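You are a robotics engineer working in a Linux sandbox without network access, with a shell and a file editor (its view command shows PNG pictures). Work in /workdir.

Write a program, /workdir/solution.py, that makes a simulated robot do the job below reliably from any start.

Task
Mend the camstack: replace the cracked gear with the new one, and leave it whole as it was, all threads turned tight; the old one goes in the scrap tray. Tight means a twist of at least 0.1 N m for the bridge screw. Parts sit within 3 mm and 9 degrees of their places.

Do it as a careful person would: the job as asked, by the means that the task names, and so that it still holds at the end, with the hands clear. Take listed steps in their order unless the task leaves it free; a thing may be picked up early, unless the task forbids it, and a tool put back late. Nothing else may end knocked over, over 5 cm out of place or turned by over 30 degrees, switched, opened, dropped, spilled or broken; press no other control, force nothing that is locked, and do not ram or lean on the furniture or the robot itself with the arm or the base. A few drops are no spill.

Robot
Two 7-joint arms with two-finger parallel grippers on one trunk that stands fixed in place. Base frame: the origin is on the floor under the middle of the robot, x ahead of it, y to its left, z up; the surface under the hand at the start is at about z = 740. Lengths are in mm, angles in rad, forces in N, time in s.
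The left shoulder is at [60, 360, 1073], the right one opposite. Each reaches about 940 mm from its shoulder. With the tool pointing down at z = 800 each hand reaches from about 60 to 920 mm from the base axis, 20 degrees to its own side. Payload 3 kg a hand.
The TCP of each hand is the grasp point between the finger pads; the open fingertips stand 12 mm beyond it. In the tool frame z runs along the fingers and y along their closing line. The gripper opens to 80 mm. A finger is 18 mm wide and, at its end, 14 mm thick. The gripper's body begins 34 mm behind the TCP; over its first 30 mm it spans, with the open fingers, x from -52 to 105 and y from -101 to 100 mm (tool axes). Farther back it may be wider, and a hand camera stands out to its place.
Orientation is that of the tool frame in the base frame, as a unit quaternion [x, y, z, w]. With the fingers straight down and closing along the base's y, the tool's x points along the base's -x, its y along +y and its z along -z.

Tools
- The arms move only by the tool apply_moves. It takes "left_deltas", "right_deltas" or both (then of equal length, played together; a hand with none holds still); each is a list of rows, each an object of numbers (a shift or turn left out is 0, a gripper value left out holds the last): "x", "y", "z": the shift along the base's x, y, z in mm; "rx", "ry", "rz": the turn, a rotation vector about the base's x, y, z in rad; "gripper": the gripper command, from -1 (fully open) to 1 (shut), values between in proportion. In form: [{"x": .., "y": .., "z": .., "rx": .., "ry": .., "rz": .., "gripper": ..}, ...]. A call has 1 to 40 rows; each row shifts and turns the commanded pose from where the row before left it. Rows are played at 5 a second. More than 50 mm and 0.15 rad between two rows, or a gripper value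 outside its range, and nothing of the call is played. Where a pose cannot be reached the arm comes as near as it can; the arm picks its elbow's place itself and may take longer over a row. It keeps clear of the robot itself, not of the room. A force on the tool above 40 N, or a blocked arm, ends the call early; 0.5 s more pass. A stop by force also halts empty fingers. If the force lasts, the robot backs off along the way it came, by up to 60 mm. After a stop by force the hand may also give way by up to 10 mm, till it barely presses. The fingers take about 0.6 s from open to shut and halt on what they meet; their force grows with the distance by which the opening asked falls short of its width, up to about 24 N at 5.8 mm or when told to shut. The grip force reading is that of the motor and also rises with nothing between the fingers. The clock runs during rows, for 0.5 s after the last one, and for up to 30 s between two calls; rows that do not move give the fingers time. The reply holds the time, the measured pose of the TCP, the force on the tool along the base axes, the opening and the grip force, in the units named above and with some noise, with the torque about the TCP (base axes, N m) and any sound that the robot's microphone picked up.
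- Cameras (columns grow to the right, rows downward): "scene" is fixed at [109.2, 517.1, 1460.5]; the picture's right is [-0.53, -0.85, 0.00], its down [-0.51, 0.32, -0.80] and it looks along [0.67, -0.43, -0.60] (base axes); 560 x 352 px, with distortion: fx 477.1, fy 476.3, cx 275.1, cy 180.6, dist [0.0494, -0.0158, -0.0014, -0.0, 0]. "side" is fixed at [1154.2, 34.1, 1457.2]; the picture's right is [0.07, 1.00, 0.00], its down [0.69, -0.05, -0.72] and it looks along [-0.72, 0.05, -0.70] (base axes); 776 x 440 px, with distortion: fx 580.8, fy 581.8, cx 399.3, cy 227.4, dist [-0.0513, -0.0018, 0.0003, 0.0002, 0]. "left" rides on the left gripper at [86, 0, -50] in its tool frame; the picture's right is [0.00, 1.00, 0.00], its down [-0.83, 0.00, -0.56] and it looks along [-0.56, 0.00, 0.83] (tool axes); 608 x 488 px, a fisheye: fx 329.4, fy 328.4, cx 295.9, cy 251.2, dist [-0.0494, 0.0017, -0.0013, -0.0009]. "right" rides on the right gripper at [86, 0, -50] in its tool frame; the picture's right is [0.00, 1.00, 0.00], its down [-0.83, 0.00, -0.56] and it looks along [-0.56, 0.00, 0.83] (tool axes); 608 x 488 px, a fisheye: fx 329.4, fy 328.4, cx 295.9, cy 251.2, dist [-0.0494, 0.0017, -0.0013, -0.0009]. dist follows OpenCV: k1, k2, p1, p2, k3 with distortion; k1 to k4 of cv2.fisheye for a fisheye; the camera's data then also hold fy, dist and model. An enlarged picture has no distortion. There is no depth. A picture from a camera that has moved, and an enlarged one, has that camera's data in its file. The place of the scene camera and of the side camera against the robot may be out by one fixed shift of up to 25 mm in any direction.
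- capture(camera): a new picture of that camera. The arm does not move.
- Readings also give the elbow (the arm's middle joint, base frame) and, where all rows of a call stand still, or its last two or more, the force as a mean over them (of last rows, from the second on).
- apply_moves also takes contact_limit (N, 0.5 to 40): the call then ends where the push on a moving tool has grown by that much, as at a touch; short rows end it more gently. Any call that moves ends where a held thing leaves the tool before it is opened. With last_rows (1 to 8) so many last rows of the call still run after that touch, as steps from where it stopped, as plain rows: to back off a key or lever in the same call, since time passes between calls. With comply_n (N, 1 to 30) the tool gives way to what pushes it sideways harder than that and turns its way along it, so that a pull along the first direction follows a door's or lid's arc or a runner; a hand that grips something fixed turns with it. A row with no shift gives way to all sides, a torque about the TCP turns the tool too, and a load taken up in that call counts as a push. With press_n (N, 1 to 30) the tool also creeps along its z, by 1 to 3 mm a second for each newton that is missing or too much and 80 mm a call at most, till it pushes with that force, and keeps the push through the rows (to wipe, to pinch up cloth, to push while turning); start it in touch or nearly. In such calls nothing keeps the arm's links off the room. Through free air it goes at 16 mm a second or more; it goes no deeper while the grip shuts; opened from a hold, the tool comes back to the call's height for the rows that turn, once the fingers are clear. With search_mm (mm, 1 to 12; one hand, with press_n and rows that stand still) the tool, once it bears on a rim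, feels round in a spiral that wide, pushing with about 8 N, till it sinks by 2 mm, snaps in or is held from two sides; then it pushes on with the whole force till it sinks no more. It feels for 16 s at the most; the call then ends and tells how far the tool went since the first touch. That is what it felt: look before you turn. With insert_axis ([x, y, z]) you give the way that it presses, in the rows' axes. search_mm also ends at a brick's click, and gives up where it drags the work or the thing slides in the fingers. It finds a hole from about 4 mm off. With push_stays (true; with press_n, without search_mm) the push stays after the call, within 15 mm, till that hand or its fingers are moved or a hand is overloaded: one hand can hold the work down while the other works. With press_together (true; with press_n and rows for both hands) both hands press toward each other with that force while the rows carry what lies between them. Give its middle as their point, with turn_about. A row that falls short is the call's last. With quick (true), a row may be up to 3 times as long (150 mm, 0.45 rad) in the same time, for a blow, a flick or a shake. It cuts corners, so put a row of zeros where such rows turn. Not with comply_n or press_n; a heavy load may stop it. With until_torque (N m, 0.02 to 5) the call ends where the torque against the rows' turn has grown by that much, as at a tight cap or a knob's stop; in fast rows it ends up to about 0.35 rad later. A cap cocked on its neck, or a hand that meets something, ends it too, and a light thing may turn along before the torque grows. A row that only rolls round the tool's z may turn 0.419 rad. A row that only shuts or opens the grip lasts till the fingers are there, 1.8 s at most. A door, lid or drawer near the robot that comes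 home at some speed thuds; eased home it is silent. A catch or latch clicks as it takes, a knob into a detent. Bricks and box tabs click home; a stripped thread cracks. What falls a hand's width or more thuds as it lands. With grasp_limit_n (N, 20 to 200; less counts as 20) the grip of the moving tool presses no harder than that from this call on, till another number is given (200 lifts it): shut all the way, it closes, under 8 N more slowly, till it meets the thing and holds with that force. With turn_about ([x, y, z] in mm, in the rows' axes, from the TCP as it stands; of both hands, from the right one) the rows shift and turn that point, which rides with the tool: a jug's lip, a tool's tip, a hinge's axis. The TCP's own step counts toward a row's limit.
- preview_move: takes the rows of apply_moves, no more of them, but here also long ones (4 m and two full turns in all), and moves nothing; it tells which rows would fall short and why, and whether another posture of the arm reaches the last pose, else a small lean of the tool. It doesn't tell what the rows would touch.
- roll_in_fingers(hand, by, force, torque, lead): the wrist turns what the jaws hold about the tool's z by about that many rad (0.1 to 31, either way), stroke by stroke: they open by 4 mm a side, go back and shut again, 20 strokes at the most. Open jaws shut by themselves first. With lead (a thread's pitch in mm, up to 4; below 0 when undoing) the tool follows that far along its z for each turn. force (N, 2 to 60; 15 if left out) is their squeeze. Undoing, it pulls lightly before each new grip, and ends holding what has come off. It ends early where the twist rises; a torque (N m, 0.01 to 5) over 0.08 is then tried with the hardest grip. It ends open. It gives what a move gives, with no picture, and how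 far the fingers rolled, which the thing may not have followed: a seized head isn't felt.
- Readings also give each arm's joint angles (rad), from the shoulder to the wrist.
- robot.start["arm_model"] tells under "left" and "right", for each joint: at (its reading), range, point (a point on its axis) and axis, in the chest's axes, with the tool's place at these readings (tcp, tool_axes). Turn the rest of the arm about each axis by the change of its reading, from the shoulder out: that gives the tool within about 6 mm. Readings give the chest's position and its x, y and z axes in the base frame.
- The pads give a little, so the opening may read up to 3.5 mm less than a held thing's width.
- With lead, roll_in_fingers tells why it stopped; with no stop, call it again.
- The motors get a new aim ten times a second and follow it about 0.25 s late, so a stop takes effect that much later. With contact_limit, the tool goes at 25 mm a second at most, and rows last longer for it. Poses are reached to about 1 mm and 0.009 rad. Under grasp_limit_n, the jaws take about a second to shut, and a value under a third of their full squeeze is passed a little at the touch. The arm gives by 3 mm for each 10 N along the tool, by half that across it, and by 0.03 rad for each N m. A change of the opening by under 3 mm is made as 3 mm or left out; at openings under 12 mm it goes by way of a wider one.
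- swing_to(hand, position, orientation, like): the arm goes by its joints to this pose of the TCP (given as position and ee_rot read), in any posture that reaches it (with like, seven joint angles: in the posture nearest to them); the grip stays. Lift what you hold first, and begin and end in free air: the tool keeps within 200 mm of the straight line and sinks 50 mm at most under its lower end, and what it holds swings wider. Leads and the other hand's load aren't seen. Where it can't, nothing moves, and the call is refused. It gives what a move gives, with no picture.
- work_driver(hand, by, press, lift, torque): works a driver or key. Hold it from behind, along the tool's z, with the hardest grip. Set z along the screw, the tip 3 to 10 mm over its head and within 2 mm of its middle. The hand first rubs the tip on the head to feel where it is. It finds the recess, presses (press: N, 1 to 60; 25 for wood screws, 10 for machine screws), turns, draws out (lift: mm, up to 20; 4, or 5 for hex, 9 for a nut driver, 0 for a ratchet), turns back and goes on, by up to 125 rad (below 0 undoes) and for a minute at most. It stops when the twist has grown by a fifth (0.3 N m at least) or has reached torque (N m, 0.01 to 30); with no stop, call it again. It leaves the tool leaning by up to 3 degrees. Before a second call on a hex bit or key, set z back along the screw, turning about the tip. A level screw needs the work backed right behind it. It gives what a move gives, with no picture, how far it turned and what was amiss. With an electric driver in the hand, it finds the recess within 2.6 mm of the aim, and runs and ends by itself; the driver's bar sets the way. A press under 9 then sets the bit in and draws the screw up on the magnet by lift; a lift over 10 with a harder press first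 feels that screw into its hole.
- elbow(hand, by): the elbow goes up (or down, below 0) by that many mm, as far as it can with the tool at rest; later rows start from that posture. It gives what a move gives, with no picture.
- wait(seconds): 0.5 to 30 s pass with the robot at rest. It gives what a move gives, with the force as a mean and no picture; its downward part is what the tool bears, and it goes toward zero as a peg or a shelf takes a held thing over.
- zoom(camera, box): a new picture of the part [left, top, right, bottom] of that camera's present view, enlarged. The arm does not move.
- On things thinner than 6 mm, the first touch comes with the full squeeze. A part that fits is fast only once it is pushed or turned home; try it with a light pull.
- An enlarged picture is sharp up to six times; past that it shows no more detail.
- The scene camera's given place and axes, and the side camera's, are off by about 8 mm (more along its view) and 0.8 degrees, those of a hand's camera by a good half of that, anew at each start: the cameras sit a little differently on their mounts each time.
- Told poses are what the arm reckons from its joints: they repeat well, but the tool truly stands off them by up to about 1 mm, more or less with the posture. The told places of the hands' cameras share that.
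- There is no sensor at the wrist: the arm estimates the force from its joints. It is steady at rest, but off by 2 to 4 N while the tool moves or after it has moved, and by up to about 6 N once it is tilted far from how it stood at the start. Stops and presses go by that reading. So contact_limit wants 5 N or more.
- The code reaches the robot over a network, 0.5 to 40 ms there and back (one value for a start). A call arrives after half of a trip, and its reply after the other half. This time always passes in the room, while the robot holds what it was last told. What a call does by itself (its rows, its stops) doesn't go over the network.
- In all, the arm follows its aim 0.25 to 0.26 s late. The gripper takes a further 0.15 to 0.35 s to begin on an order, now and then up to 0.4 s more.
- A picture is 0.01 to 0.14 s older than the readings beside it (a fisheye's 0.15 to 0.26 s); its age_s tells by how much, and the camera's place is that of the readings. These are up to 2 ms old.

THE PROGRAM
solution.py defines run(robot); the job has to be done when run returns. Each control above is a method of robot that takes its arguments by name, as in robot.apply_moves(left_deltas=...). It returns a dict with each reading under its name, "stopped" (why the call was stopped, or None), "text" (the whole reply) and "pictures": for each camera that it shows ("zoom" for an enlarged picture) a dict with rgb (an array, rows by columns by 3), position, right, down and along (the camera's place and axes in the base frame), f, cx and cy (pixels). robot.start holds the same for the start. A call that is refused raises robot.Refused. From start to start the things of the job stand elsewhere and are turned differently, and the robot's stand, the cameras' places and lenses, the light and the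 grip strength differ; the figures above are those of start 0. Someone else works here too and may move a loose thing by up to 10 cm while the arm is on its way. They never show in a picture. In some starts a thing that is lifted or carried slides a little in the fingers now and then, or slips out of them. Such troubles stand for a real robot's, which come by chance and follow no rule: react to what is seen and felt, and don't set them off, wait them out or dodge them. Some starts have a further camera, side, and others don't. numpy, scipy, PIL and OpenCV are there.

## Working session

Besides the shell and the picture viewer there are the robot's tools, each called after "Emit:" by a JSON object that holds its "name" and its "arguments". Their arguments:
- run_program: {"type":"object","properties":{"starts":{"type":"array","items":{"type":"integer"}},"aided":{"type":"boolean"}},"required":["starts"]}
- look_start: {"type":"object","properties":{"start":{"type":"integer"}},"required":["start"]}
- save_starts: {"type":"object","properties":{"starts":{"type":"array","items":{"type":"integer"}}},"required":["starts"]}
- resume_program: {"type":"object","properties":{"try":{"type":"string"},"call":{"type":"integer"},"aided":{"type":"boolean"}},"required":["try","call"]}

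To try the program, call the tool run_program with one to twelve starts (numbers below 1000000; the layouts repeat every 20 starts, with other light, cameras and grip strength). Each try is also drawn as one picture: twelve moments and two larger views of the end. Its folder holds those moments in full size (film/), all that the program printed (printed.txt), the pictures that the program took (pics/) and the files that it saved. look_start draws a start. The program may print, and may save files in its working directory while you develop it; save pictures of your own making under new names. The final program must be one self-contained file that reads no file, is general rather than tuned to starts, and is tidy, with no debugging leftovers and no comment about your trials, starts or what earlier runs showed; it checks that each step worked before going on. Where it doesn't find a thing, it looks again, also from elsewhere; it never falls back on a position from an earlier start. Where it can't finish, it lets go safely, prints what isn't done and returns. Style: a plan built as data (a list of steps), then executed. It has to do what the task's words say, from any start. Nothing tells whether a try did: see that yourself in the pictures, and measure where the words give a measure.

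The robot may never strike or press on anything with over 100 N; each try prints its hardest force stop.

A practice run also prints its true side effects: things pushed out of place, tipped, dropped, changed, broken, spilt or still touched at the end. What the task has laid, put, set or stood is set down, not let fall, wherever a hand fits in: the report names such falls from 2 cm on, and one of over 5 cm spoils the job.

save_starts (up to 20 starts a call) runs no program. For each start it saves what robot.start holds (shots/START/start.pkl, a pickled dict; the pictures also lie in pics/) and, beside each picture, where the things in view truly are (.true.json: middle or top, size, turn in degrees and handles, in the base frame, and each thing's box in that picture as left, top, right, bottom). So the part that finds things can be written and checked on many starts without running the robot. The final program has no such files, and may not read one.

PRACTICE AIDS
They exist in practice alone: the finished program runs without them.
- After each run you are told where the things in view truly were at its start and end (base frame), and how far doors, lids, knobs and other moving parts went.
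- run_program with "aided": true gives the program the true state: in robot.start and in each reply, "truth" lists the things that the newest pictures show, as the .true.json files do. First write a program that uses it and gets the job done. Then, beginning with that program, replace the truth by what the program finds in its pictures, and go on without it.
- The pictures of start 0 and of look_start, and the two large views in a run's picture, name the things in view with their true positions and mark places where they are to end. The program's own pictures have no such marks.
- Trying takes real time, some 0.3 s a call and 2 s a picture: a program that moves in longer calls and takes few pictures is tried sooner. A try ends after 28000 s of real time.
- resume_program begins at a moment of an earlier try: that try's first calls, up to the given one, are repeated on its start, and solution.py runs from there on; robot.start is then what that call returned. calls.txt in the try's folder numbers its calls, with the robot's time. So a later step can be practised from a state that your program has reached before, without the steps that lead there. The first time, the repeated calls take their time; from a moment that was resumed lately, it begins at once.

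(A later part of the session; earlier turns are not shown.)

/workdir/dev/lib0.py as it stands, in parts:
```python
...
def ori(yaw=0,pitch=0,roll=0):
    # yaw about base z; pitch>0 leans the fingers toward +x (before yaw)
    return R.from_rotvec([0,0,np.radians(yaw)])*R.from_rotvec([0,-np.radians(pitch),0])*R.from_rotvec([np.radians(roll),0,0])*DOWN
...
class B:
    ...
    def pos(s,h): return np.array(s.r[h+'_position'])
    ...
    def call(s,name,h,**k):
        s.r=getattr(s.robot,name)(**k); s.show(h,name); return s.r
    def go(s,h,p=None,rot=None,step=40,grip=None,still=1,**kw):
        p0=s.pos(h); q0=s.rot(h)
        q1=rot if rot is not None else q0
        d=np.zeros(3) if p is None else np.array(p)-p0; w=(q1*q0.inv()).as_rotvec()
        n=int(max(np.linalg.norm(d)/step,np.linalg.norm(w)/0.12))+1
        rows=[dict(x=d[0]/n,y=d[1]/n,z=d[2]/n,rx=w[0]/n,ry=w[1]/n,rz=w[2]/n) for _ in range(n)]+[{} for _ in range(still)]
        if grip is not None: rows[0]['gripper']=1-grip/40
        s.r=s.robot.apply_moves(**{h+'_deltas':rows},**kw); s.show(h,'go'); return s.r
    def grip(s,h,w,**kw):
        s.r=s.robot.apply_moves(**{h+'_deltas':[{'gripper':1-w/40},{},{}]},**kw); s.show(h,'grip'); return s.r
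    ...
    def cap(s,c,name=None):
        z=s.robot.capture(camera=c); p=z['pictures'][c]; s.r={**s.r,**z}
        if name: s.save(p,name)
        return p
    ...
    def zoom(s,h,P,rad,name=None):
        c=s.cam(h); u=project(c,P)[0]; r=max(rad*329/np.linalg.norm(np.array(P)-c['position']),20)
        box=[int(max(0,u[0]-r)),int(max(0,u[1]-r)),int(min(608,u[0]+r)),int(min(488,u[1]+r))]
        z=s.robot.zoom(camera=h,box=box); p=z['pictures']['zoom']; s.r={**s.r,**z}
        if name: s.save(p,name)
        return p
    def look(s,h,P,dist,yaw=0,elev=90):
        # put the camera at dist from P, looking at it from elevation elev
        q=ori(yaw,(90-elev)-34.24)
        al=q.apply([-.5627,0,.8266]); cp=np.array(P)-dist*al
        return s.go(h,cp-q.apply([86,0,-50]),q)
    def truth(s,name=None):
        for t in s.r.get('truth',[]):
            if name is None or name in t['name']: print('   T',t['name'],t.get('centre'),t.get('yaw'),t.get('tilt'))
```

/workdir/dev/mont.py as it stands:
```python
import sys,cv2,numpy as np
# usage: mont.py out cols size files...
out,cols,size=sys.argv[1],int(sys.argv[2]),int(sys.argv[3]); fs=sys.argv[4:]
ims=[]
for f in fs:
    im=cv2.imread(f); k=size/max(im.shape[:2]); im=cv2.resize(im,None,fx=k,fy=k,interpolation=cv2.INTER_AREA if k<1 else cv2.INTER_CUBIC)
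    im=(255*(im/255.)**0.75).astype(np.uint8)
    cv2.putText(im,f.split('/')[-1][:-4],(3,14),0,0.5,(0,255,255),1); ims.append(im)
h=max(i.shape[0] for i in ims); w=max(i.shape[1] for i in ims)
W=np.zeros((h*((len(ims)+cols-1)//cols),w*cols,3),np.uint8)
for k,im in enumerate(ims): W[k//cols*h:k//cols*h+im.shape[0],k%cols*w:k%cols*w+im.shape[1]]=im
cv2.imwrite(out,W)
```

```bash
cd /workdir; d=runs/013_start4; grep -v '^go' $d/log.txt | cut -c1-250
```

```text
work_driver t 115.5 left [668.1, 159.2, 1001.0] [0.662, 0.749, -0.007, 0.029] F [0.0, -1.2, -0.1] T [0.08, -0.13, 0.29] w 33.4 gf 28.9 STOP the bit has found no recess
   | turned: 0.0
   | stopped: the bit has found no recess
   T bridge screw [680.0, 152.0, 826.0] -90.0 0
   T bridge screw [680.0, 48.0, 826.0] -90.0 0
   T cross screwdriver [670.0, 155.0, 933.0] -61.0 87
work_driver t 181.6 left [676.2, 54.4, 1001.1] [0.863, 0.504, -0.02, 0.015] F [-0.6, -0.1, 0.9] T [0.06, 0.02, 0.23] w 33.4 gf 29.0 STOP the bit has found no recess
   | turned: 0.0
   | stopped: the bit has found no recess
   T bridge screw [680.0, 152.0, 826.0] -90.0 0
   T bridge screw [680.0, 48.0, 826.0] -90.0 0
   T cross screwdriver [674.0, 51.0, 933.0] -121.0 87
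work_driver t 249.0 left [672.2, 158.3, 1001.2] [0.823, 0.567, -0.018, 0.017] F [2.4, -0.5, 0.0] T [0.21, 0.19, 0.14] w 33.3 gf 29.6 STOP the bit has found no recess
   | turned: 0.0
   | stopped: the bit has found no recess
   T bridge screw [680.0, 152.0, 826.0] -90.0 0
   T bridge screw [680.0, 48.0, 826.0] -90.0 0
   T cross screwdriver [671.0, 154.0, 934.0] -109.0 87
work_driver t 315.8 left [673.2, 57.7, 1001.0] [0.61, 0.792, -0.008, 0.028] F [2.6, -0.5, 0.2] T [0.23, 0.11, 0.13] w 33.0 gf 29.1 STOP the bit has found no recess
   | turned: 0.0
   | stopped: the bit has found no recess
   T bridge screw [680.0, 152.0, 826.0] -90.0 0
   T bridge screw [680.0, 48.0, 826.0] -90.0 0
   T cross screwdriver [676.0, 54.0, 933.0] -58.0 87
work_driver t 381.7 left [672.5, 159.4, 1000.9] [0.813, 0.581, -0.017, 0.014] F [1.9, -1.1, 1.1] T [0.13, 0.04, 0.06] w 32.6 gf 28.5 STOP the bit has found no recess
   | turned: 0.0
   | stopped: the bit has found no recess
   T bridge screw [680.0, 152.0, 826.0] -90.0 0
   T bridge screw [680.0, 48.0, 826.0] -90.0 0
   T cross screwdriver [671.0, 156.0, 933.0] -112.0 87
```

```bash
cd /workdir; d=runs/013_start4; grep '^go' $d/log.txt | cut -c1-150 | head -12; ls $d; python3 dev/mont.py v/a.png 5 350 $d/w*.png
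```

```text
go t 47.3 right [420.2, -150.2, 959.7] [-0.295, 0.706, 0.247, 0.595] F [-0.4, 4.0, 0.3] T [0.26, 0.07, -0.32] w 59.8 gf 0.0  
go t 49.4 right [450.1, -249.9, 999.8] [-0.242, 0.908, 0.088, 0.33] F [-1.2, 2.8, 1.5] T [-0.18, -0.05, -0.14] w 59.8 gf 0.0  
go t 51.9 left [679.9, 152.2, 1030.1] [0.5, 0.866, -0.002, 0.001] F [-1.2, -1.5, 1.2] T [0.15, -0.4, 0.23] w 33.6 gf 29.0  
go t 52.8 left [679.6, 152.0, 1010.8] [0.504, 0.864, 0.003, 0.001] F [0.5, -0.9, -1.9] T [0.1, -0.17, 0.08] w 33.6 gf 29.3  
go t 116.4 left [668.1, 158.9, 1025.7] [0.662, 0.749, -0.009, 0.029] F [0.4, -1.9, -1.6] T [0.39, -0.06, -0.08] w 33.4 gf 28.7  
go t 117.9 left [680.0, 48.3, 1030.1] [0.502, 0.865, 0.001, 0.001] F [0.3, -0.1, -0.6] T [0.12, 0.04, 0.07] w 33.4 gf 28.6  
go t 118.8 left [679.5, 47.3, 1010.4] [0.498, 0.867, 0.001, 0.001] F [-0.7, -1.0, 0.9] T [0.25, -0.22, 0.22] w 33.4 gf 28.9  
go t 182.5 left [676.3, 54.5, 1025.7] [0.863, 0.505, -0.021, 0.015] F [-0.1, -2.1, 1.1] T [0.19, -0.13, 0.2] w 33.4 gf 28.9  
go t 185.2 left [679.4, 151.1, 1030.3] [0.5, 0.866, 0.002, 0.0] F [0.7, -0.3, -1.2] T [0.33, -0.01, 0.08] w 33.3 gf 28.8  
go t 186.1 left [681.0, 152.6, 1010.2] [0.499, 0.867, -0.003, 0.0] F [1.6, -1.3, 0.3] T [0.18, -0.12, 0.14] w 33.3 gf 29.1  
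go t 249.9 left [672.2, 158.6, 1025.7] [0.823, 0.567, -0.019, 0.017] F [2.2, -0.8, -1.5] T [0.28, 0.03, 0.03] w 33.3 gf 29.3  
go t 252.2 left [681.1, 48.1, 1030.0] [0.502, 0.865, 0.001, 0.0] F [1.6, 0.2, -0.1] T [0.09, 0.14, 0.13] w 33.3 gf 29.4  
calls.txt
film
film.png
log.txt
pics
printed.txt
solution.py
w152_2.pkl
w152_2.png
w152_3.pkl
w152_3.png
w152_8.pkl
w152_8.png
w48_3.pkl
w48_3.png
w48_8.pkl
w48_8.png
```

View /workdir/v/a.png

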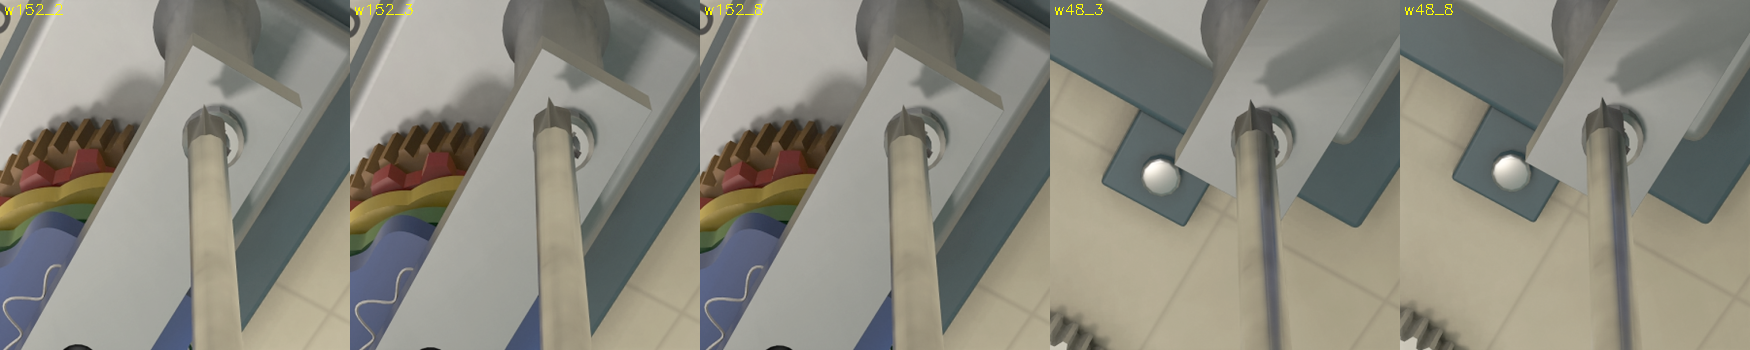

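```bash
cd /workdir
cat > dev/p.py <<'E'
def run(robot):
    b=B(robot); h='left'
    C=np.array([680,100,0.])
    def view(h,name,P,dist,yaw,pitch,rad):
        b.look(h,P,dist,yaw,90-34.24-pitch); b.zoom(h,P,rad,name)
    for i,(d,y,p) in enumerate([(220,0,0),(220,-70,0),(220,70,0),(300,0,0),(220,0,25),(200,0,-25),(220,-140,0)]): view(h,'cal%d'%i,C+[0,0,795],d,y,p,115)
    b.go(h,[680,152,900],ori(0))
    def turn(y,deg):
        b.go(h,[680,y,856],ori(-deg/2),grip=20); b.go(h,[680,y,844.2],ori(-deg/2)); b.grip(h,0)
        b.r=robot.apply_moves(left_deltas=[{'rz':np.radians(deg)/20}]*20)
        b.grip(h,20); b.go(h,[680,y,856])
    for y,d in [(152,12),(48,12),(152,12),(48,12),(152,20),(48,20),(152,30),(48,30)]: turn(y,d)
    for y,X in ((152,650),(48,690)):
        b.go(h,[680,y,900],ori(0)); b.go(h,[680,y,850],ori(0)); b.go(h,[680,y,844.2],ori(0))
        for i in range(4):
            b.call('roll_in_fingers',h,hand=h,by=-31,force=25,lead=-1.0)
            if b.r['left_grip_width']<13: break
        b.go(h,b.pos(h)+[0,0,25],step=5)
        b.go(h,[X,420,900],ori(0)); b.zoom(h,b.pos(h)-[0,0,18],20,'sc%d'%X)
        b.go(h,[X,420,785],ori(0)); b.go(h,[X,420,780],ori(0))
        b.go(h,[X,420,766],ori(0),step=2,contact_limit=5); b.grip(h,22); b.go(h,[X,420,900],ori(0))
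    b.go(h,[680,100,900],ori(-90),grip=40); b.go(h,[680,100,836],ori(-90))
    b.grip(h,0)
    b.go(h,[680,100,860],step=4); b.zoom(h,[680,100,840],70,'br1');b.truth('bearing')
    b.go(h,[560,420,860]); b.go(h,[560,420,762]); b.go(h,[560,420,750],step=2,contact_limit=6); b.grip(h,40); b.go(h,[560,420,880]); b.cap(h); b.truth('bearing')
    view(h,'blue_top',C+[0,0,822],130,0,-25,36); b.zoom(h,[680,152,822],15,'post')
    view(h,'blue_side',C+[0,0,822],130,0,45,36)
E
cat dev/lib0.py dev/p.py > solution.py
```

```text
(no output)
```

Emit:
{"name": "run_program", "arguments": {"starts": [0], "aided": true}}

```text
start 0: the program ran to its end; ended at 433 s after 105 calls; force stops 0; side effects: none; picture: runs/014_start0/film.png
truly, at the start (base frame, mm): new gear middle [717.0, -88.0, 747.0], turned 34.0 degrees; red zigzag cam middle [680.0, 100.0, 783.0], turned -90.0 degrees; yellow scallop cam middle [680.0, 100.0, 794.0], turned -90.0 degrees; green blind hem cam middle [680.0, 100.0, 805.0], turned -90.0 degrees; blue wave cam middle [680.0, 100.0, 816.0], turned -90.0 degrees; bearing bridge middle [680.0, 100.0, 827.0], turned -90.0 degrees; bridge screw middle [680.0, 152.0, 826.0], turned -90.0 degrees; bridge screw middle [680.0, 48.0, 826.0], turned -90.0 degrees; cracked gear middle [680.0, 100.0, 771.0], turned -90.0 degrees; scrap top [545.0, -176.0, 744.0], turned -53.0 degrees; scrap tray middle [545.0, -176.0, 754.0], turned -53.0 degrees; leaflet middle [847.0, 221.0, 873.0], turned -84.0 degrees; screw block middle [670.0, 420.0, 745.0], turned 0.0 degrees; cross screwdriver middle [827.0, -139.0, 755.0], turned 104.0 degrees
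truly, at the end (base frame, mm): new gear middle [717.0, -88.0, 747.0], turned 34.0 degrees; red zigzag cam middle [680.0, 100.0, 783.0], turned -90.0 degrees; yellow scallop cam middle [680.0, 100.0, 794.0], turned -90.0 degrees; green blind hem cam middle [680.0, 100.0, 805.0], turned -90.0 degrees; blue wave cam middle [680.0, 100.0, 816.0], turned -90.0 degrees; bearing bridge middle [561.0, 420.0, 744.0], turned -90.0 degrees; bridge screw middle [649.0, 419.0, 751.0], turned 156.0 degrees; bridge screw middle [690.0, 419.0, 751.0], turned 156.0 degrees; cracked gear middle [680.0, 100.0, 771.0], turned -90.0 degrees; scrap top [545.0, -176.0, 744.0], turned -53.0 degrees; leaflet middle [847.0, 221.0, 873.0], turned -84.0 degrees; scrap tray middle [545.0, -176.0, 754.0], turned -53.0 degrees; cross screwdriver middle [827.0, -139.0, 755.0], turned 104.0 degrees; screw block middle [670.0, 420.0, 745.0], turned 0.0 degrees
```

```bash
cd /workdir; d=runs/014_start0; grep -E 'roll|\|' $d/log.txt | cut -c1-150; python3 dev/mont.py v/a.png 4 380 $d/cal?.png $d/{sc650,br1,blue_top,post,blue_side}.png
```

```text
roll_in_fingers t 178.7 left [679.9, 152.4, 847.2] [0.822, -0.569, 0.002, 0.001] F [-0.2, 0.2, 0.0] T [-0.03, -0.06, -0.1] w 17.4 gf 0.0  
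   | fingers rolled: -14.486
   | strokes: 6
roll_in_fingers t 248.2 left [679.6, 152.7, 854.6] [0.823, -0.569, 0.003, 0.001] F [0.2, -0.7, -0.4] T [0.13, -0.11, -0.07] w 9.3 gf 24.6 STOP it has 
   | fingers rolled: -15.708
   | strokes: 6
   | stopped: it has come off its thread and is still held
   | stopped in row 8 (left hand): the force on the tool changed by as much as was asked; the commanded pose now lies on the row's line, as far along 
roll_in_fingers t 340.0 left [679.9, 47.6, 847.3] [0.711, -0.703, -0.001, -0.002] F [-0.4, -1.6, 0.8] T [-0.01, -0.04, -0.06] w 17.1 gf 0.1  
   | fingers rolled: -17.279
   | strokes: 7
roll_in_fingers t 396.1 left [679.7, 48.2, 854.4] [0.714, -0.7, -0.003, 0.004] F [0.7, -0.8, -0.3] T [0.1, 0.03, 0.04] w 9.0 gf 24.3 STOP it has come 
   | fingers rolled: -12.566
   | strokes: 5
   | stopped: it has come off its thread and is still held
   | stopped in row 9 (left hand): the force on the tool changed by as much as was asked; the commanded pose now lies on the row's line, as far along 
   | stopped in row 7 (left hand): the force on the tool changed by as much as was asked; the commanded pose now lies on the row's line, as far along 
```

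View /workdir/v/a.png

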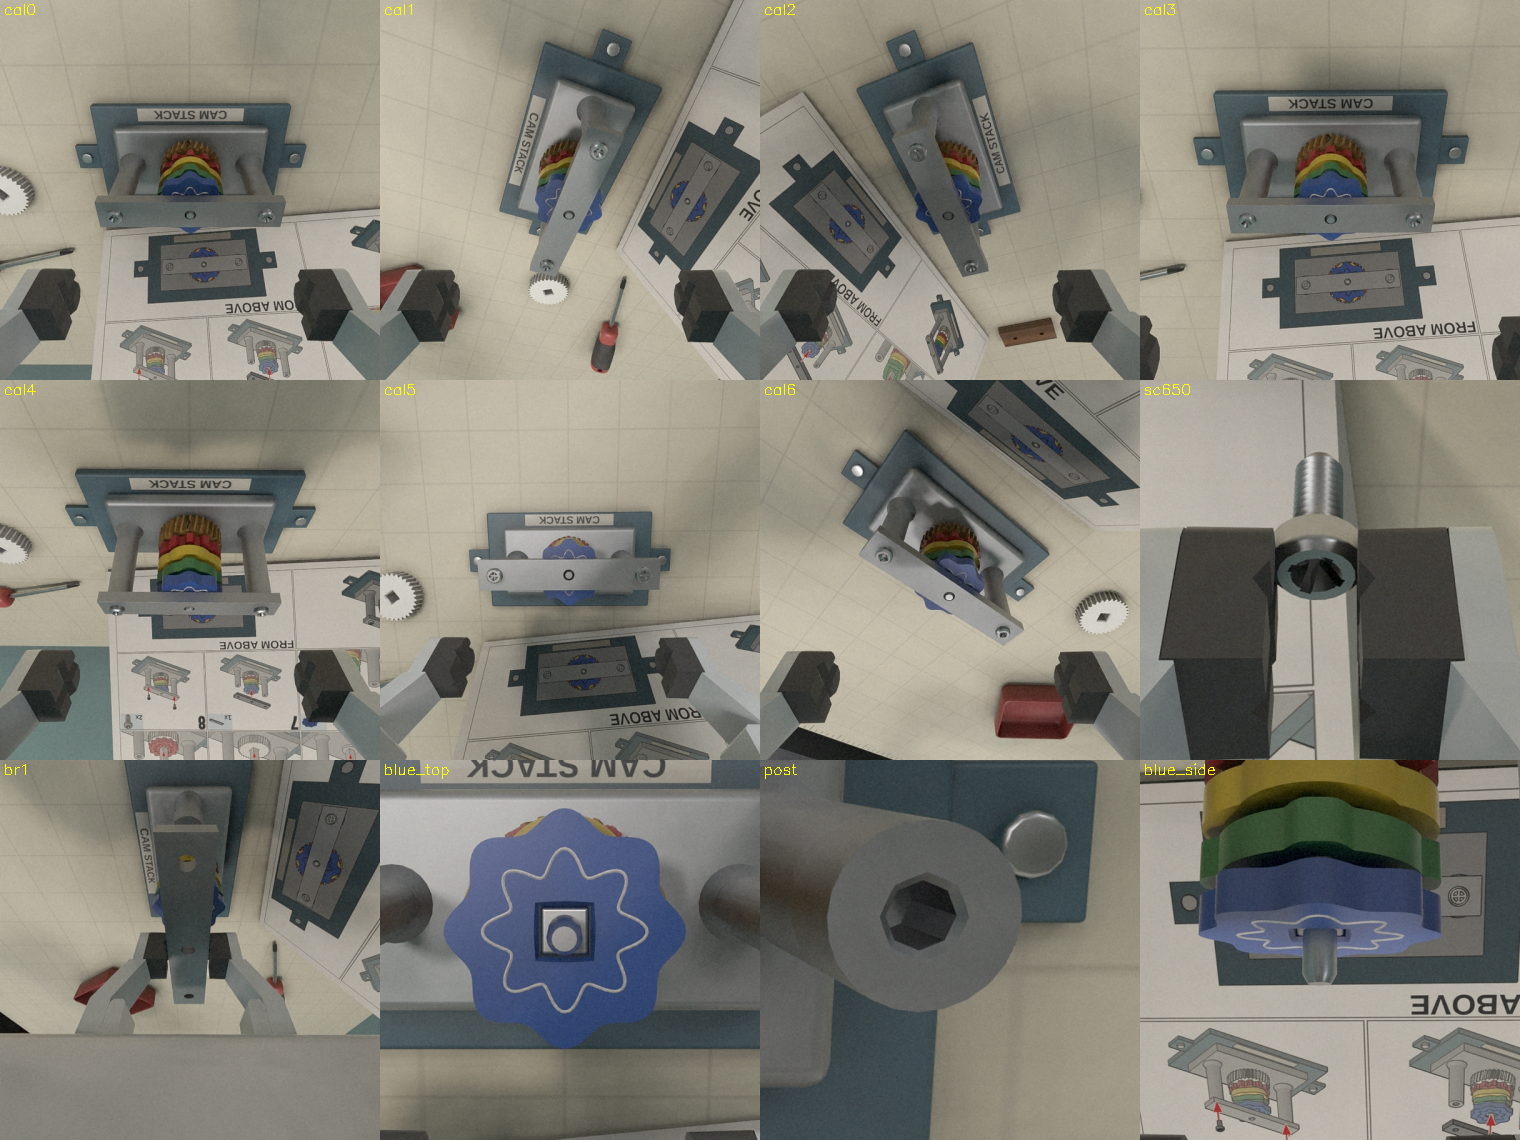

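```bash
cd /workdir; cat > dev/p.py <<'E'
def run(robot):
    b=B(robot); h='left'
    C=np.array([680,100,0.])
    def view(h,name,P,dist,yaw,pitch,rad):
        b.look(h,P,dist,yaw,90-34.24-pitch); b.zoom(h,P,rad,name)
    for name,top,spot in (('blue',822,(560,290)),('green',811,(560,200)),('yellow',800,(450,290)),('red',789,(450,200))):
        b.go(h,[680,100,880],ori(-90),grip=64); b.go(h,[680,100,835],ori(-90)); b.zoom(h,[680,100,top],40,name+'_on')
        z=top+3
        if name=='red':
            b.go(h,[680,100,803],ori(-90)); b.go(h,[680,100,z],step=1,contact_limit=5); b.go(h,b.pos(h)+[0,0,0.7]); z=b.pos(h)[2]
        else: b.go(h,[680,100,z],ori(-90))
        b.grip(h,0); b.zoom(h,[680,100,top],40,name+'_g')
        b.go(h,[680,100,z+835-top+16],step=4); b.zoom(h,b.pos(h)-[0,0,z-top],40,name+'_h'); b.truth(name)
        b.go(h,[*spot,b.pos(h)[2]]); b.go(h,[*spot,z-top+751+5]);b.go(h,[*spot,z-top+751-3],step=1,contact_limit=5); b.grip(h,64); b.go(h,[*spot,860])
        view(h,name+'_top',[*spot,751],150,0,-34.24,34); b.truth(name); b.go(h,[*spot,880],ori(-90))
    b.go(h,[600,100,900],ori(0),grip=80)
    view(h,'gear_top',C+[0,0,778],170,0,-25,70)
    view(h,'gear_side',C+[0,0,795],170,0,45,70)
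E
cat dev/lib0.py dev/p.py > solution.py
```

```text
(no output)
```

Emit:
{"name": "resume_program", "arguments": {"try": "014_start0", "call": 105, "aided": true}}

```text
start 0: the program ran to its end; ended at 547 s after 71 calls; force stops 0; side effects: none; picture: runs/015_start0/film.png
truly, at the start (base frame, mm): new gear middle [717.0, -88.0, 747.0], turned 34.0 degrees; red zigzag cam middle [680.0, 100.0, 783.0], turned -90.0 degrees; yellow scallop cam middle [680.0, 100.0, 794.0], turned -90.0 degrees; green blind hem cam middle [680.0, 100.0, 805.0], turned -90.0 degrees; blue wave cam middle [680.0, 100.0, 816.0], turned -90.0 degrees; bearing bridge middle [680.0, 100.0, 827.0], turned -90.0 degrees; bridge screw middle [680.0, 152.0, 826.0], turned -90.0 degrees; bridge screw middle [680.0, 48.0, 826.0], turned -90.0 degrees; cracked gear middle [680.0, 100.0, 771.0], turned -90.0 degrees; scrap top [545.0, -176.0, 744.0], turned -53.0 degrees; scrap tray middle [545.0, -176.0, 754.0], turned -53.0 degrees; leaflet middle [847.0, 221.0, 873.0], turned -84.0 degrees; screw block middle [670.0, 420.0, 745.0], turned 0.0 degrees; cross screwdriver middle [827.0, -139.0, 755.0], turned 104.0 degrees
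truly, at the end (base frame, mm): new gear middle [717.0, -88.0, 747.0], turned 34.0 degrees; red zigzag cam middle [450.0, 199.0, 746.0], turned -90.0 degrees; yellow scallop cam middle [450.0, 290.0, 746.0], turned -90.0 degrees; green blind hem cam middle [560.0, 199.0, 746.0], turned -90.0 degrees; blue wave cam middle [560.0, 290.0, 746.0], turned -90.0 degrees; bearing bridge middle [561.0, 420.0, 744.0], turned -90.0 degrees; bridge screw middle [649.0, 419.0, 751.0], turned 156.0 degrees; bridge screw middle [690.0, 419.0, 751.0], turned 156.0 degrees; cracked gear middle [680.0, 100.0, 771.0], turned -90.0 degrees; scrap top [545.0, -176.0, 744.0], turned -53.0 degrees; leaflet middle [847.0, 221.0, 873.0], turned -84.0 degrees; scrap tray middle [545.0, -176.0, 754.0], turned -53.0 degrees; screw block middle [670.0, 420.0, 745.0], turned 0.0 degrees; cross screwdriver middle [827.0, -139.0, 755.0], turned 104.0 degrees
```

```bash
cd /workdir; d=runs/015_start0; grep -E 'grip|STOP|T ' $d/log.txt | grep -E '^grip|STOP|   T' | cut -c1-140; python3 dev/mont.py v/a.png 4 380 $d/{blue,green,yellow,red}_top.png $d/{blue,green,yellow,red}_h.png $d/{red_on,red_g,gear_top,gear_side}.png
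```

```text
grip t 440.9 left [680.1, 100.2, 825.9] [0.71, 0.705, -0.002, 0.001] F [0.7, -0.2, 0.8] T [-0.09, 0.09, 0.01] w 48.4 gf 24.5  
   T blue wave cam [680.0, 100.0, 845.0] -90.0 0
go t 448.5 left [559.7, 290.1, 754.9] [0.71, 0.705, -0.002, 0.001] F [-0.1, 0.0, 1.2] T [-0.13, 0.0, -0.11] w 48.4 gf 23.7 STOP stopped in r
grip t 450.0 left [559.8, 290.1, 754.9] [0.71, 0.705, -0.002, 0.001] F [0.0, 0.0, 1.0] T [-0.12, 0.0, -0.11] w 64.2 gf 0.0  
   T blue wave cam [560.0, 290.0, 746.0] -90.0 0
grip t 464.7 left [680.1, 100.8, 814.1] [0.707, 0.708, -0.001, -0.001] F [-0.4, -0.8, 0.7] T [0.14, -0.06, -0.03] w 49.0 gf 24.6  
   T green blind hem cam [680.0, 99.0, 845.0] -90.0 0
go t 473.4 left [559.8, 199.3, 754.1] [0.707, 0.708, -0.001, -0.001] F [0.7, -0.5, 0.3] T [-0.02, 0.13, -0.01] w 49.0 gf 24.3 STOP stopped i
grip t 475.5 left [559.2, 200.0, 754.2] [0.707, 0.708, -0.001, -0.001] F [0.4, -2.2, -0.4] T [0.12, 0.15, -0.14] w 63.9 gf 0.1  
   T green blind hem cam [560.0, 199.0, 746.0] -90.0 0
grip t 489.6 left [680.3, 100.0, 803.2] [0.706, 0.708, 0.001, -0.001] F [-0.3, 0.8, -0.1] T [-0.14, -0.08, -0.12] w 48.7 gf 24.0  
   T yellow scallop cam [680.0, 100.0, 845.0] -90.0 0
go t 499.0 left [450.0, 289.8, 754.3] [0.706, 0.708, -0.001, -0.001] F [0.1, -0.6, 1.2] T [-0.1, -0.17, -0.05] w 48.7 gf 24.4 STOP stopped i
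grip t 500.6 left [450.0, 289.8, 754.3] [0.706, 0.708, -0.001, -0.001] F [0.3, -0.4, 0.7] T [-0.1, -0.15, -0.05] w 63.9 gf 0.1  
   T yellow scallop cam [450.0, 290.0, 746.0] -90.0 0
go t 515.8 left [680.2, 100.4, 797.8] [0.708, 0.707, -0.001, 0.002] F [-0.3, -0.4, 0.9] T [-0.01, -0.17, -0.01] w 63.9 gf 0.2 STOP stopped i
grip t 518.2 left [680.4, 100.3, 798.8] [0.708, 0.707, 0.0, 0.002] F [-0.8, 0.1, 2.8] T [-0.09, -0.15, -0.06] w 48.4 gf 24.1  
   T red zigzag cam [681.0, 100.0, 844.0] -90.0 0
go t 527.7 left [450.3, 199.6, 760.9] [0.707, 0.707, 0.0, 0.001] F [0.0, 0.9, 0.9] T [-0.08, 0.03, 0.09] w 48.4 gf 24.2 STOP stopped in row 
grip t 529.3 left [450.3, 199.6, 760.9] [0.707, 0.707, 0.0, 0.001] F [0.2, 0.8, 0.5] T [-0.08, 0.03, 0.1] w 64.5 gf 0.1  
   T red zigzag cam [450.0, 199.0, 746.0] -90.0 0
```

View /workdir/v/a.png

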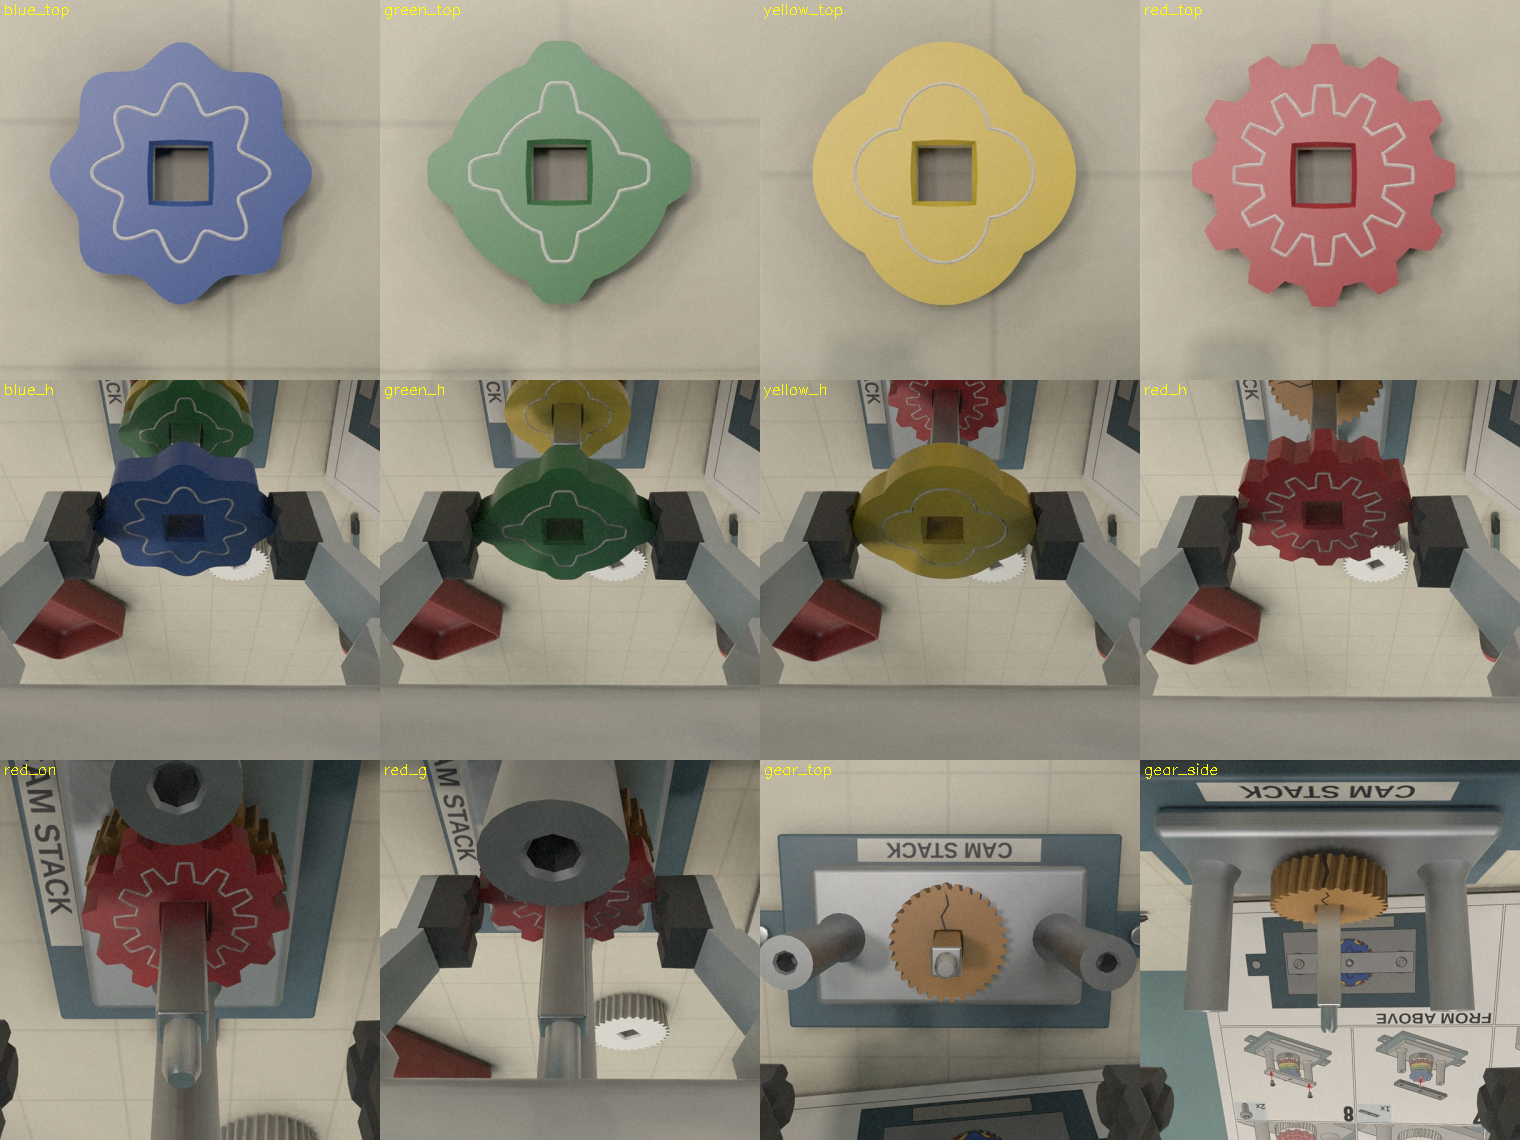

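```bash
cd /workdir
cat > dev/p.py <<'E'
def run(robot):
    b=B(robot); h='left'
    b.go(h,[600,100,900],ori(-90,0),grip=56); b.go(h,[600,100,880],ori(-179.99,0)); q=ori(180,-40)
    b.go(h,[620,100,830],q); a=q.apply([0,0,1]); G=np.array([673,100,776.])
    b.go(h,G-35*a,q); b.go(h,G-30*a,q); b.zoom(h,[680,100,775],65,'g0')
    b.go(h,G,q,step=2,contact_limit=6); b.zoom(h,[680,100,775],65,'g1')
    b.grip(h,0); b.zoom(h,[680,100,775],65,'g2')
    b.go(h,b.pos(h)+[0,0,80],step=5,contact_limit=12); b.zoom(h,b.pos(h),45,'g3'); b.truth('cracked')
    b.go(h,[560,-60,860]); b.go(h,[538,-176,820]); b.go(h,[538,-176,752],step=3,contact_limit=5); b.zoom(h,b.pos(h),80,'g4'); b.truth('cracked'); b.truth('tray')
    b.grip(h,62); b.go(h,b.pos(h)+[0,0,100]); b.cap(h); b.truth('cracked')
    # new gear
    b.go(h,[620,-50,880],ori(-90,0),grip=70); q=ori(34-90)
    b.go(h,[717,-88,850],q); b.go(h,[717,-88,800],q); b.zoom(h,[717,-88,754],40,'n0'); b.go(h,[717,-88,760.5],q); b.grip(h,0); b.go(h,[717,-88,880],q)
    b.go(h,[680,100,880],ori(-90)); b.go(h,[680,100,860],ori(-90)); b.zoom(h,b.pos(h)-[0,0,8],40,'n1'); b.truth('new')
    b.go(h,[680,100,798.5],step=3,contact_limit=6); b.zoom(h,b.pos(h)-[0,0,8],40,'n2'); b.truth('new')
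    b.grip(h,64); b.go(h,[680,100,860]); b.zoom(h,[680,100,778],40,'n3'); b.truth('new')
E
cat dev/lib0.py dev/p.py > solution.py; tail -1 runs/015_start0/calls.txt
```

```text
176 547.0 s zoom
```

Emit:
{"name": "resume_program", "arguments": {"try": "015_start0", "call": 176, "aided": true}}

```text
start 0: the program crashed; ended at 587 s after 30 calls; force stops 0; side effects: none; picture: runs/016_start0/film.png
truly, at the start (base frame, mm): new gear middle [717.0, -88.0, 747.0], turned 34.0 degrees; red zigzag cam middle [680.0, 100.0, 783.0], turned -90.0 degrees; yellow scallop cam middle [680.0, 100.0, 794.0], turned -90.0 degrees; green blind hem cam middle [680.0, 100.0, 805.0], turned -90.0 degrees; blue wave cam middle [680.0, 100.0, 816.0], turned -90.0 degrees; bearing bridge middle [680.0, 100.0, 827.0], turned -90.0 degrees; bridge screw middle [680.0, 152.0, 826.0], turned -90.0 degrees; bridge screw middle [680.0, 48.0, 826.0], turned -90.0 degrees; cracked gear middle [680.0, 100.0, 771.0], turned -90.0 degrees; scrap top [545.0, -176.0, 744.0], turned -53.0 degrees; scrap tray middle [545.0, -176.0, 754.0], turned -53.0 degrees; leaflet middle [847.0, 221.0, 873.0], turned -84.0 degrees; screw block middle [670.0, 420.0, 745.0], turned 0.0 degrees; cross screwdriver middle [827.0, -139.0, 755.0], turned 104.0 degrees
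truly, at the end (base frame, mm): new gear middle [717.0, -88.0, 747.0], turned 34.0 degrees; red zigzag cam middle [450.0, 199.0, 746.0], turned -90.0 degrees; yellow scallop cam middle [450.0, 290.0, 746.0], turned -90.0 degrees; green blind hem cam middle [560.0, 199.0, 746.0], turned -90.0 degrees; blue wave cam middle [560.0, 290.0, 746.0], turned -90.0 degrees; bearing bridge middle [561.0, 420.0, 744.0], turned -90.0 degrees; bridge screw middle [649.0, 419.0, 751.0], turned 156.0 degrees; bridge screw middle [690.0, 419.0, 751.0], turned 156.0 degrees; cracked gear middle [544.0, -178.0, 751.0], turned -90.0 degrees; scrap top [544.0, -176.0, 744.0], turned -53.0 degrees; scrap tray middle [544.0, -176.0, 754.0], turned -53.0 degrees; cross screwdriver middle [827.0, -139.0, 755.0], turned 104.0 degrees; leaflet middle [847.0, 221.0, 873.0], turned -84.0 degrees
Traceback (most recent call last):
  File "solution.py", line 79, in run
    b.go(h,[680,100,798.5],step=3,contact_limit=6); b.zoom(h,b.pos(h)-[0,0,8],40,'n2'); b.truth('new')
    ~~~~^^^^^^^^^^^^^^^^^^^^^^^^^^^^^^^^^^^^^^^^^^
  File "solution.py", line 38, in go
    s.r=s.robot.apply_moves(**{h+'_deltas':rows},**kw); s.show(h,'go'); return s.r
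        ~~~~~~~~~~~~~~~~~~~^^^^^^^^^^^^^^^^^^^^^^^^^^^
Refused: the rows must be a list of 1 to 40 entries
```

```bash
cd /workdir; d=runs/016_start0; cut -c1-135 $d/log.txt; python3 dev/mont.py v/a.png 5 320 $d/g?.png $d/n?.png
```

```text
go t 550.7 left [600.8, 99.1, 899.9] [0.707, 0.708, -0.003, 0.001] F [0.1, 0.3, 0.4] T [-0.2, -0.03, -0.08] w 56.1 gf 0.2  
go t 554.2 left [599.1, 100.7, 880.2] [1.0, 0.0, 0.001, -0.001] F [0.3, 0.2, -0.2] T [-0.07, 0.08, -0.09] w 56.1 gf 0.0  
go t 556.1 left [619.6, 99.8, 829.8] [0.94, -0.001, 0.34, -0.001] F [-1.2, -0.2, 1.5] T [-0.08, -0.02, 0.05] w 56.1 gf 0.0  
go t 557.3 left [650.6, 100.7, 802.4] [0.939, 0.0, 0.344, 0.001] F [-0.8, 0.9, 1.0] T [-0.18, -0.14, 0.04] w 56.1 gf 0.1  
go t 558.2 left [654.1, 99.3, 799.0] [0.939, 0.0, 0.344, 0.001] F [-1.4, 0.0, 0.0] T [-0.08, -0.2, 0.16] w 56.1 gf 0.1  
go t 562.0 left [672.4, 99.7, 777.3] [0.941, -0.002, 0.339, 0.001] F [-4.2, 1.9, 0.8] T [-0.11, -0.18, -0.2] w 55.8 gf 0.0  
grip t 563.6 left [672.9, 100.0, 777.1] [0.941, -0.002, 0.34, 0.001] F [-2.5, 1.4, 2.2] T [0.05, 0.07, 0.15] w 50.8 gf 24.0  
go t 567.8 left [673.8, 99.1, 857.1] [0.941, -0.001, 0.34, 0.002] F [-0.3, -0.5, 0.2] T [-0.02, -0.15, 0.0] w 50.8 gf 23.9  
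   T cracked gear [681.0, 99.0, 851.0] -90.0 0
go t 569.6 left [559.6, -59.8, 859.3] [0.941, -0.001, 0.34, 0.002] F [0.2, -0.1, 0.5] T [-0.07, 0.1, 0.04] w 50.8 gf 23.9  
go t 571.1 left [537.3, -175.9, 820.5] [0.941, -0.002, 0.34, 0.002] F [-1.2, -0.6, -1.2] T [-0.01, -0.15, -0.01] w 50.8 gf 23.9  
go t 575.8 left [537.8, -176.3, 764.2] [0.941, -0.002, 0.34, 0.001] F [-1.1, 0.6, 0.3] T [-0.11, -0.05, -0.08] w 50.8 gf 23.9 STOP stop
   | stopped in row 21 (left hand): the force on the tool changed by as much as was asked; the commanded pose now lies on the row's lin
   T cracked gear [545.0, -177.0, 758.0] -90.0 0
   T scrap tray [545.0, -176.0, 754.0] -53.0 0
grip t 577.3 left [538.4, -176.4, 765.0] [0.941, -0.001, 0.339, 0.002] F [0.7, -0.7, 2.7] T [-0.06, -0.01, 0.0] w 61.7 gf 0.1  
go t 578.6 left [537.5, -175.3, 864.3] [0.941, -0.002, 0.34, 0.001] F [-1.5, -0.9, 0.3] T [-0.02, -0.1, 0.0] w 61.7 gf 0.1  
   T cracked gear [544.0, -178.0, 751.0] -90.0 0
go t 580.6 left [570.2, -127.4, 870.5] [0.927, 0.302, 0.224, 0.0] F [-1.3, -1.0, -0.3] T [0.01, -0.09, 0.04] w 69.8 gf 0.0  
   | left hand out of reach, approached as far as the arm can: row 7 (row 7: the arm would meet the other arm; short by 10.0 mm and 0.1
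go t 581.3 left [570.2, -127.5, 870.4] [0.927, 0.301, 0.224, 0.001] F [-1.3, -1.1, -0.3] T [0.01, -0.09, 0.05] w 69.8 gf 0.1  
   | left hand out of reach, approached as far as the arm can: row 1 (row 1: the arm would meet the other arm; short by 11.0 mm and 0.1
go t 582.1 left [570.2, -127.5, 870.5] [0.927, 0.301, 0.224, 0.001] F [-1.4, -1.1, -0.3] T [0.01, -0.1, 0.04] w 69.8 gf 0.0  
   | left hand out of reach, approached as far as the arm can: row 1 (row 1: the arm would meet the other arm; short by 12.0 mm and 0.1
go t 582.9 left [570.2, -127.5, 870.4] [0.927, 0.301, 0.224, 0.001] F [-1.4, -1.1, -0.3] T [0.01, -0.11, 0.04] w 69.8 gf 0.0  
   | left hand out of reach, approached as far as the arm can: row 1 (row 1: the arm would meet the other arm; short by 13.0 mm and 0.1
grip t 584.8 left [570.1, -127.5, 870.4] [0.927, 0.301, 0.224, 0.001] F [-1.4, -1.1, -0.3] T [0.0, -0.09, 0.04] w 0.0 gf 19.0  
go t 585.5 left [570.1, -127.5, 870.4] [0.927, 0.301, 0.224, 0.001] F [-1.4, -1.1, -0.3] T [0.01, -0.11, 0.05] w 0.0 gf 18.5  
   | left hand out of reach, approached as far as the arm can: row 1 (row 1: the arm would meet the other arm; short by 11.0 mm and 0.1
go t 586.2 left [570.1, -127.5, 870.4] [0.927, 0.301, 0.224, 0.001] F [-1.4, -1.1, -0.3] T [0.0, -0.11, 0.04] w 0.0 gf 19.0  
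   | left hand out of reach, approached as far as the arm can: row 1 (row 1: the arm would meet the other arm; short by 28.0 mm and 0.1
go t 587.0 left [570.1, -127.5, 870.4] [0.927, 0.301, 0.224, 0.001] F [-1.3, -1.1, -0.3] T [0.0, -0.1, 0.04] w 0.0 gf 19.6  
   | left hand out of reach, approached as far as the arm can: row 1 (row 1: the arm would meet the other arm; short by 28.0 mm and 0.1
   T new gear [717.0, -88.0, 747.0] 34.0 0
```

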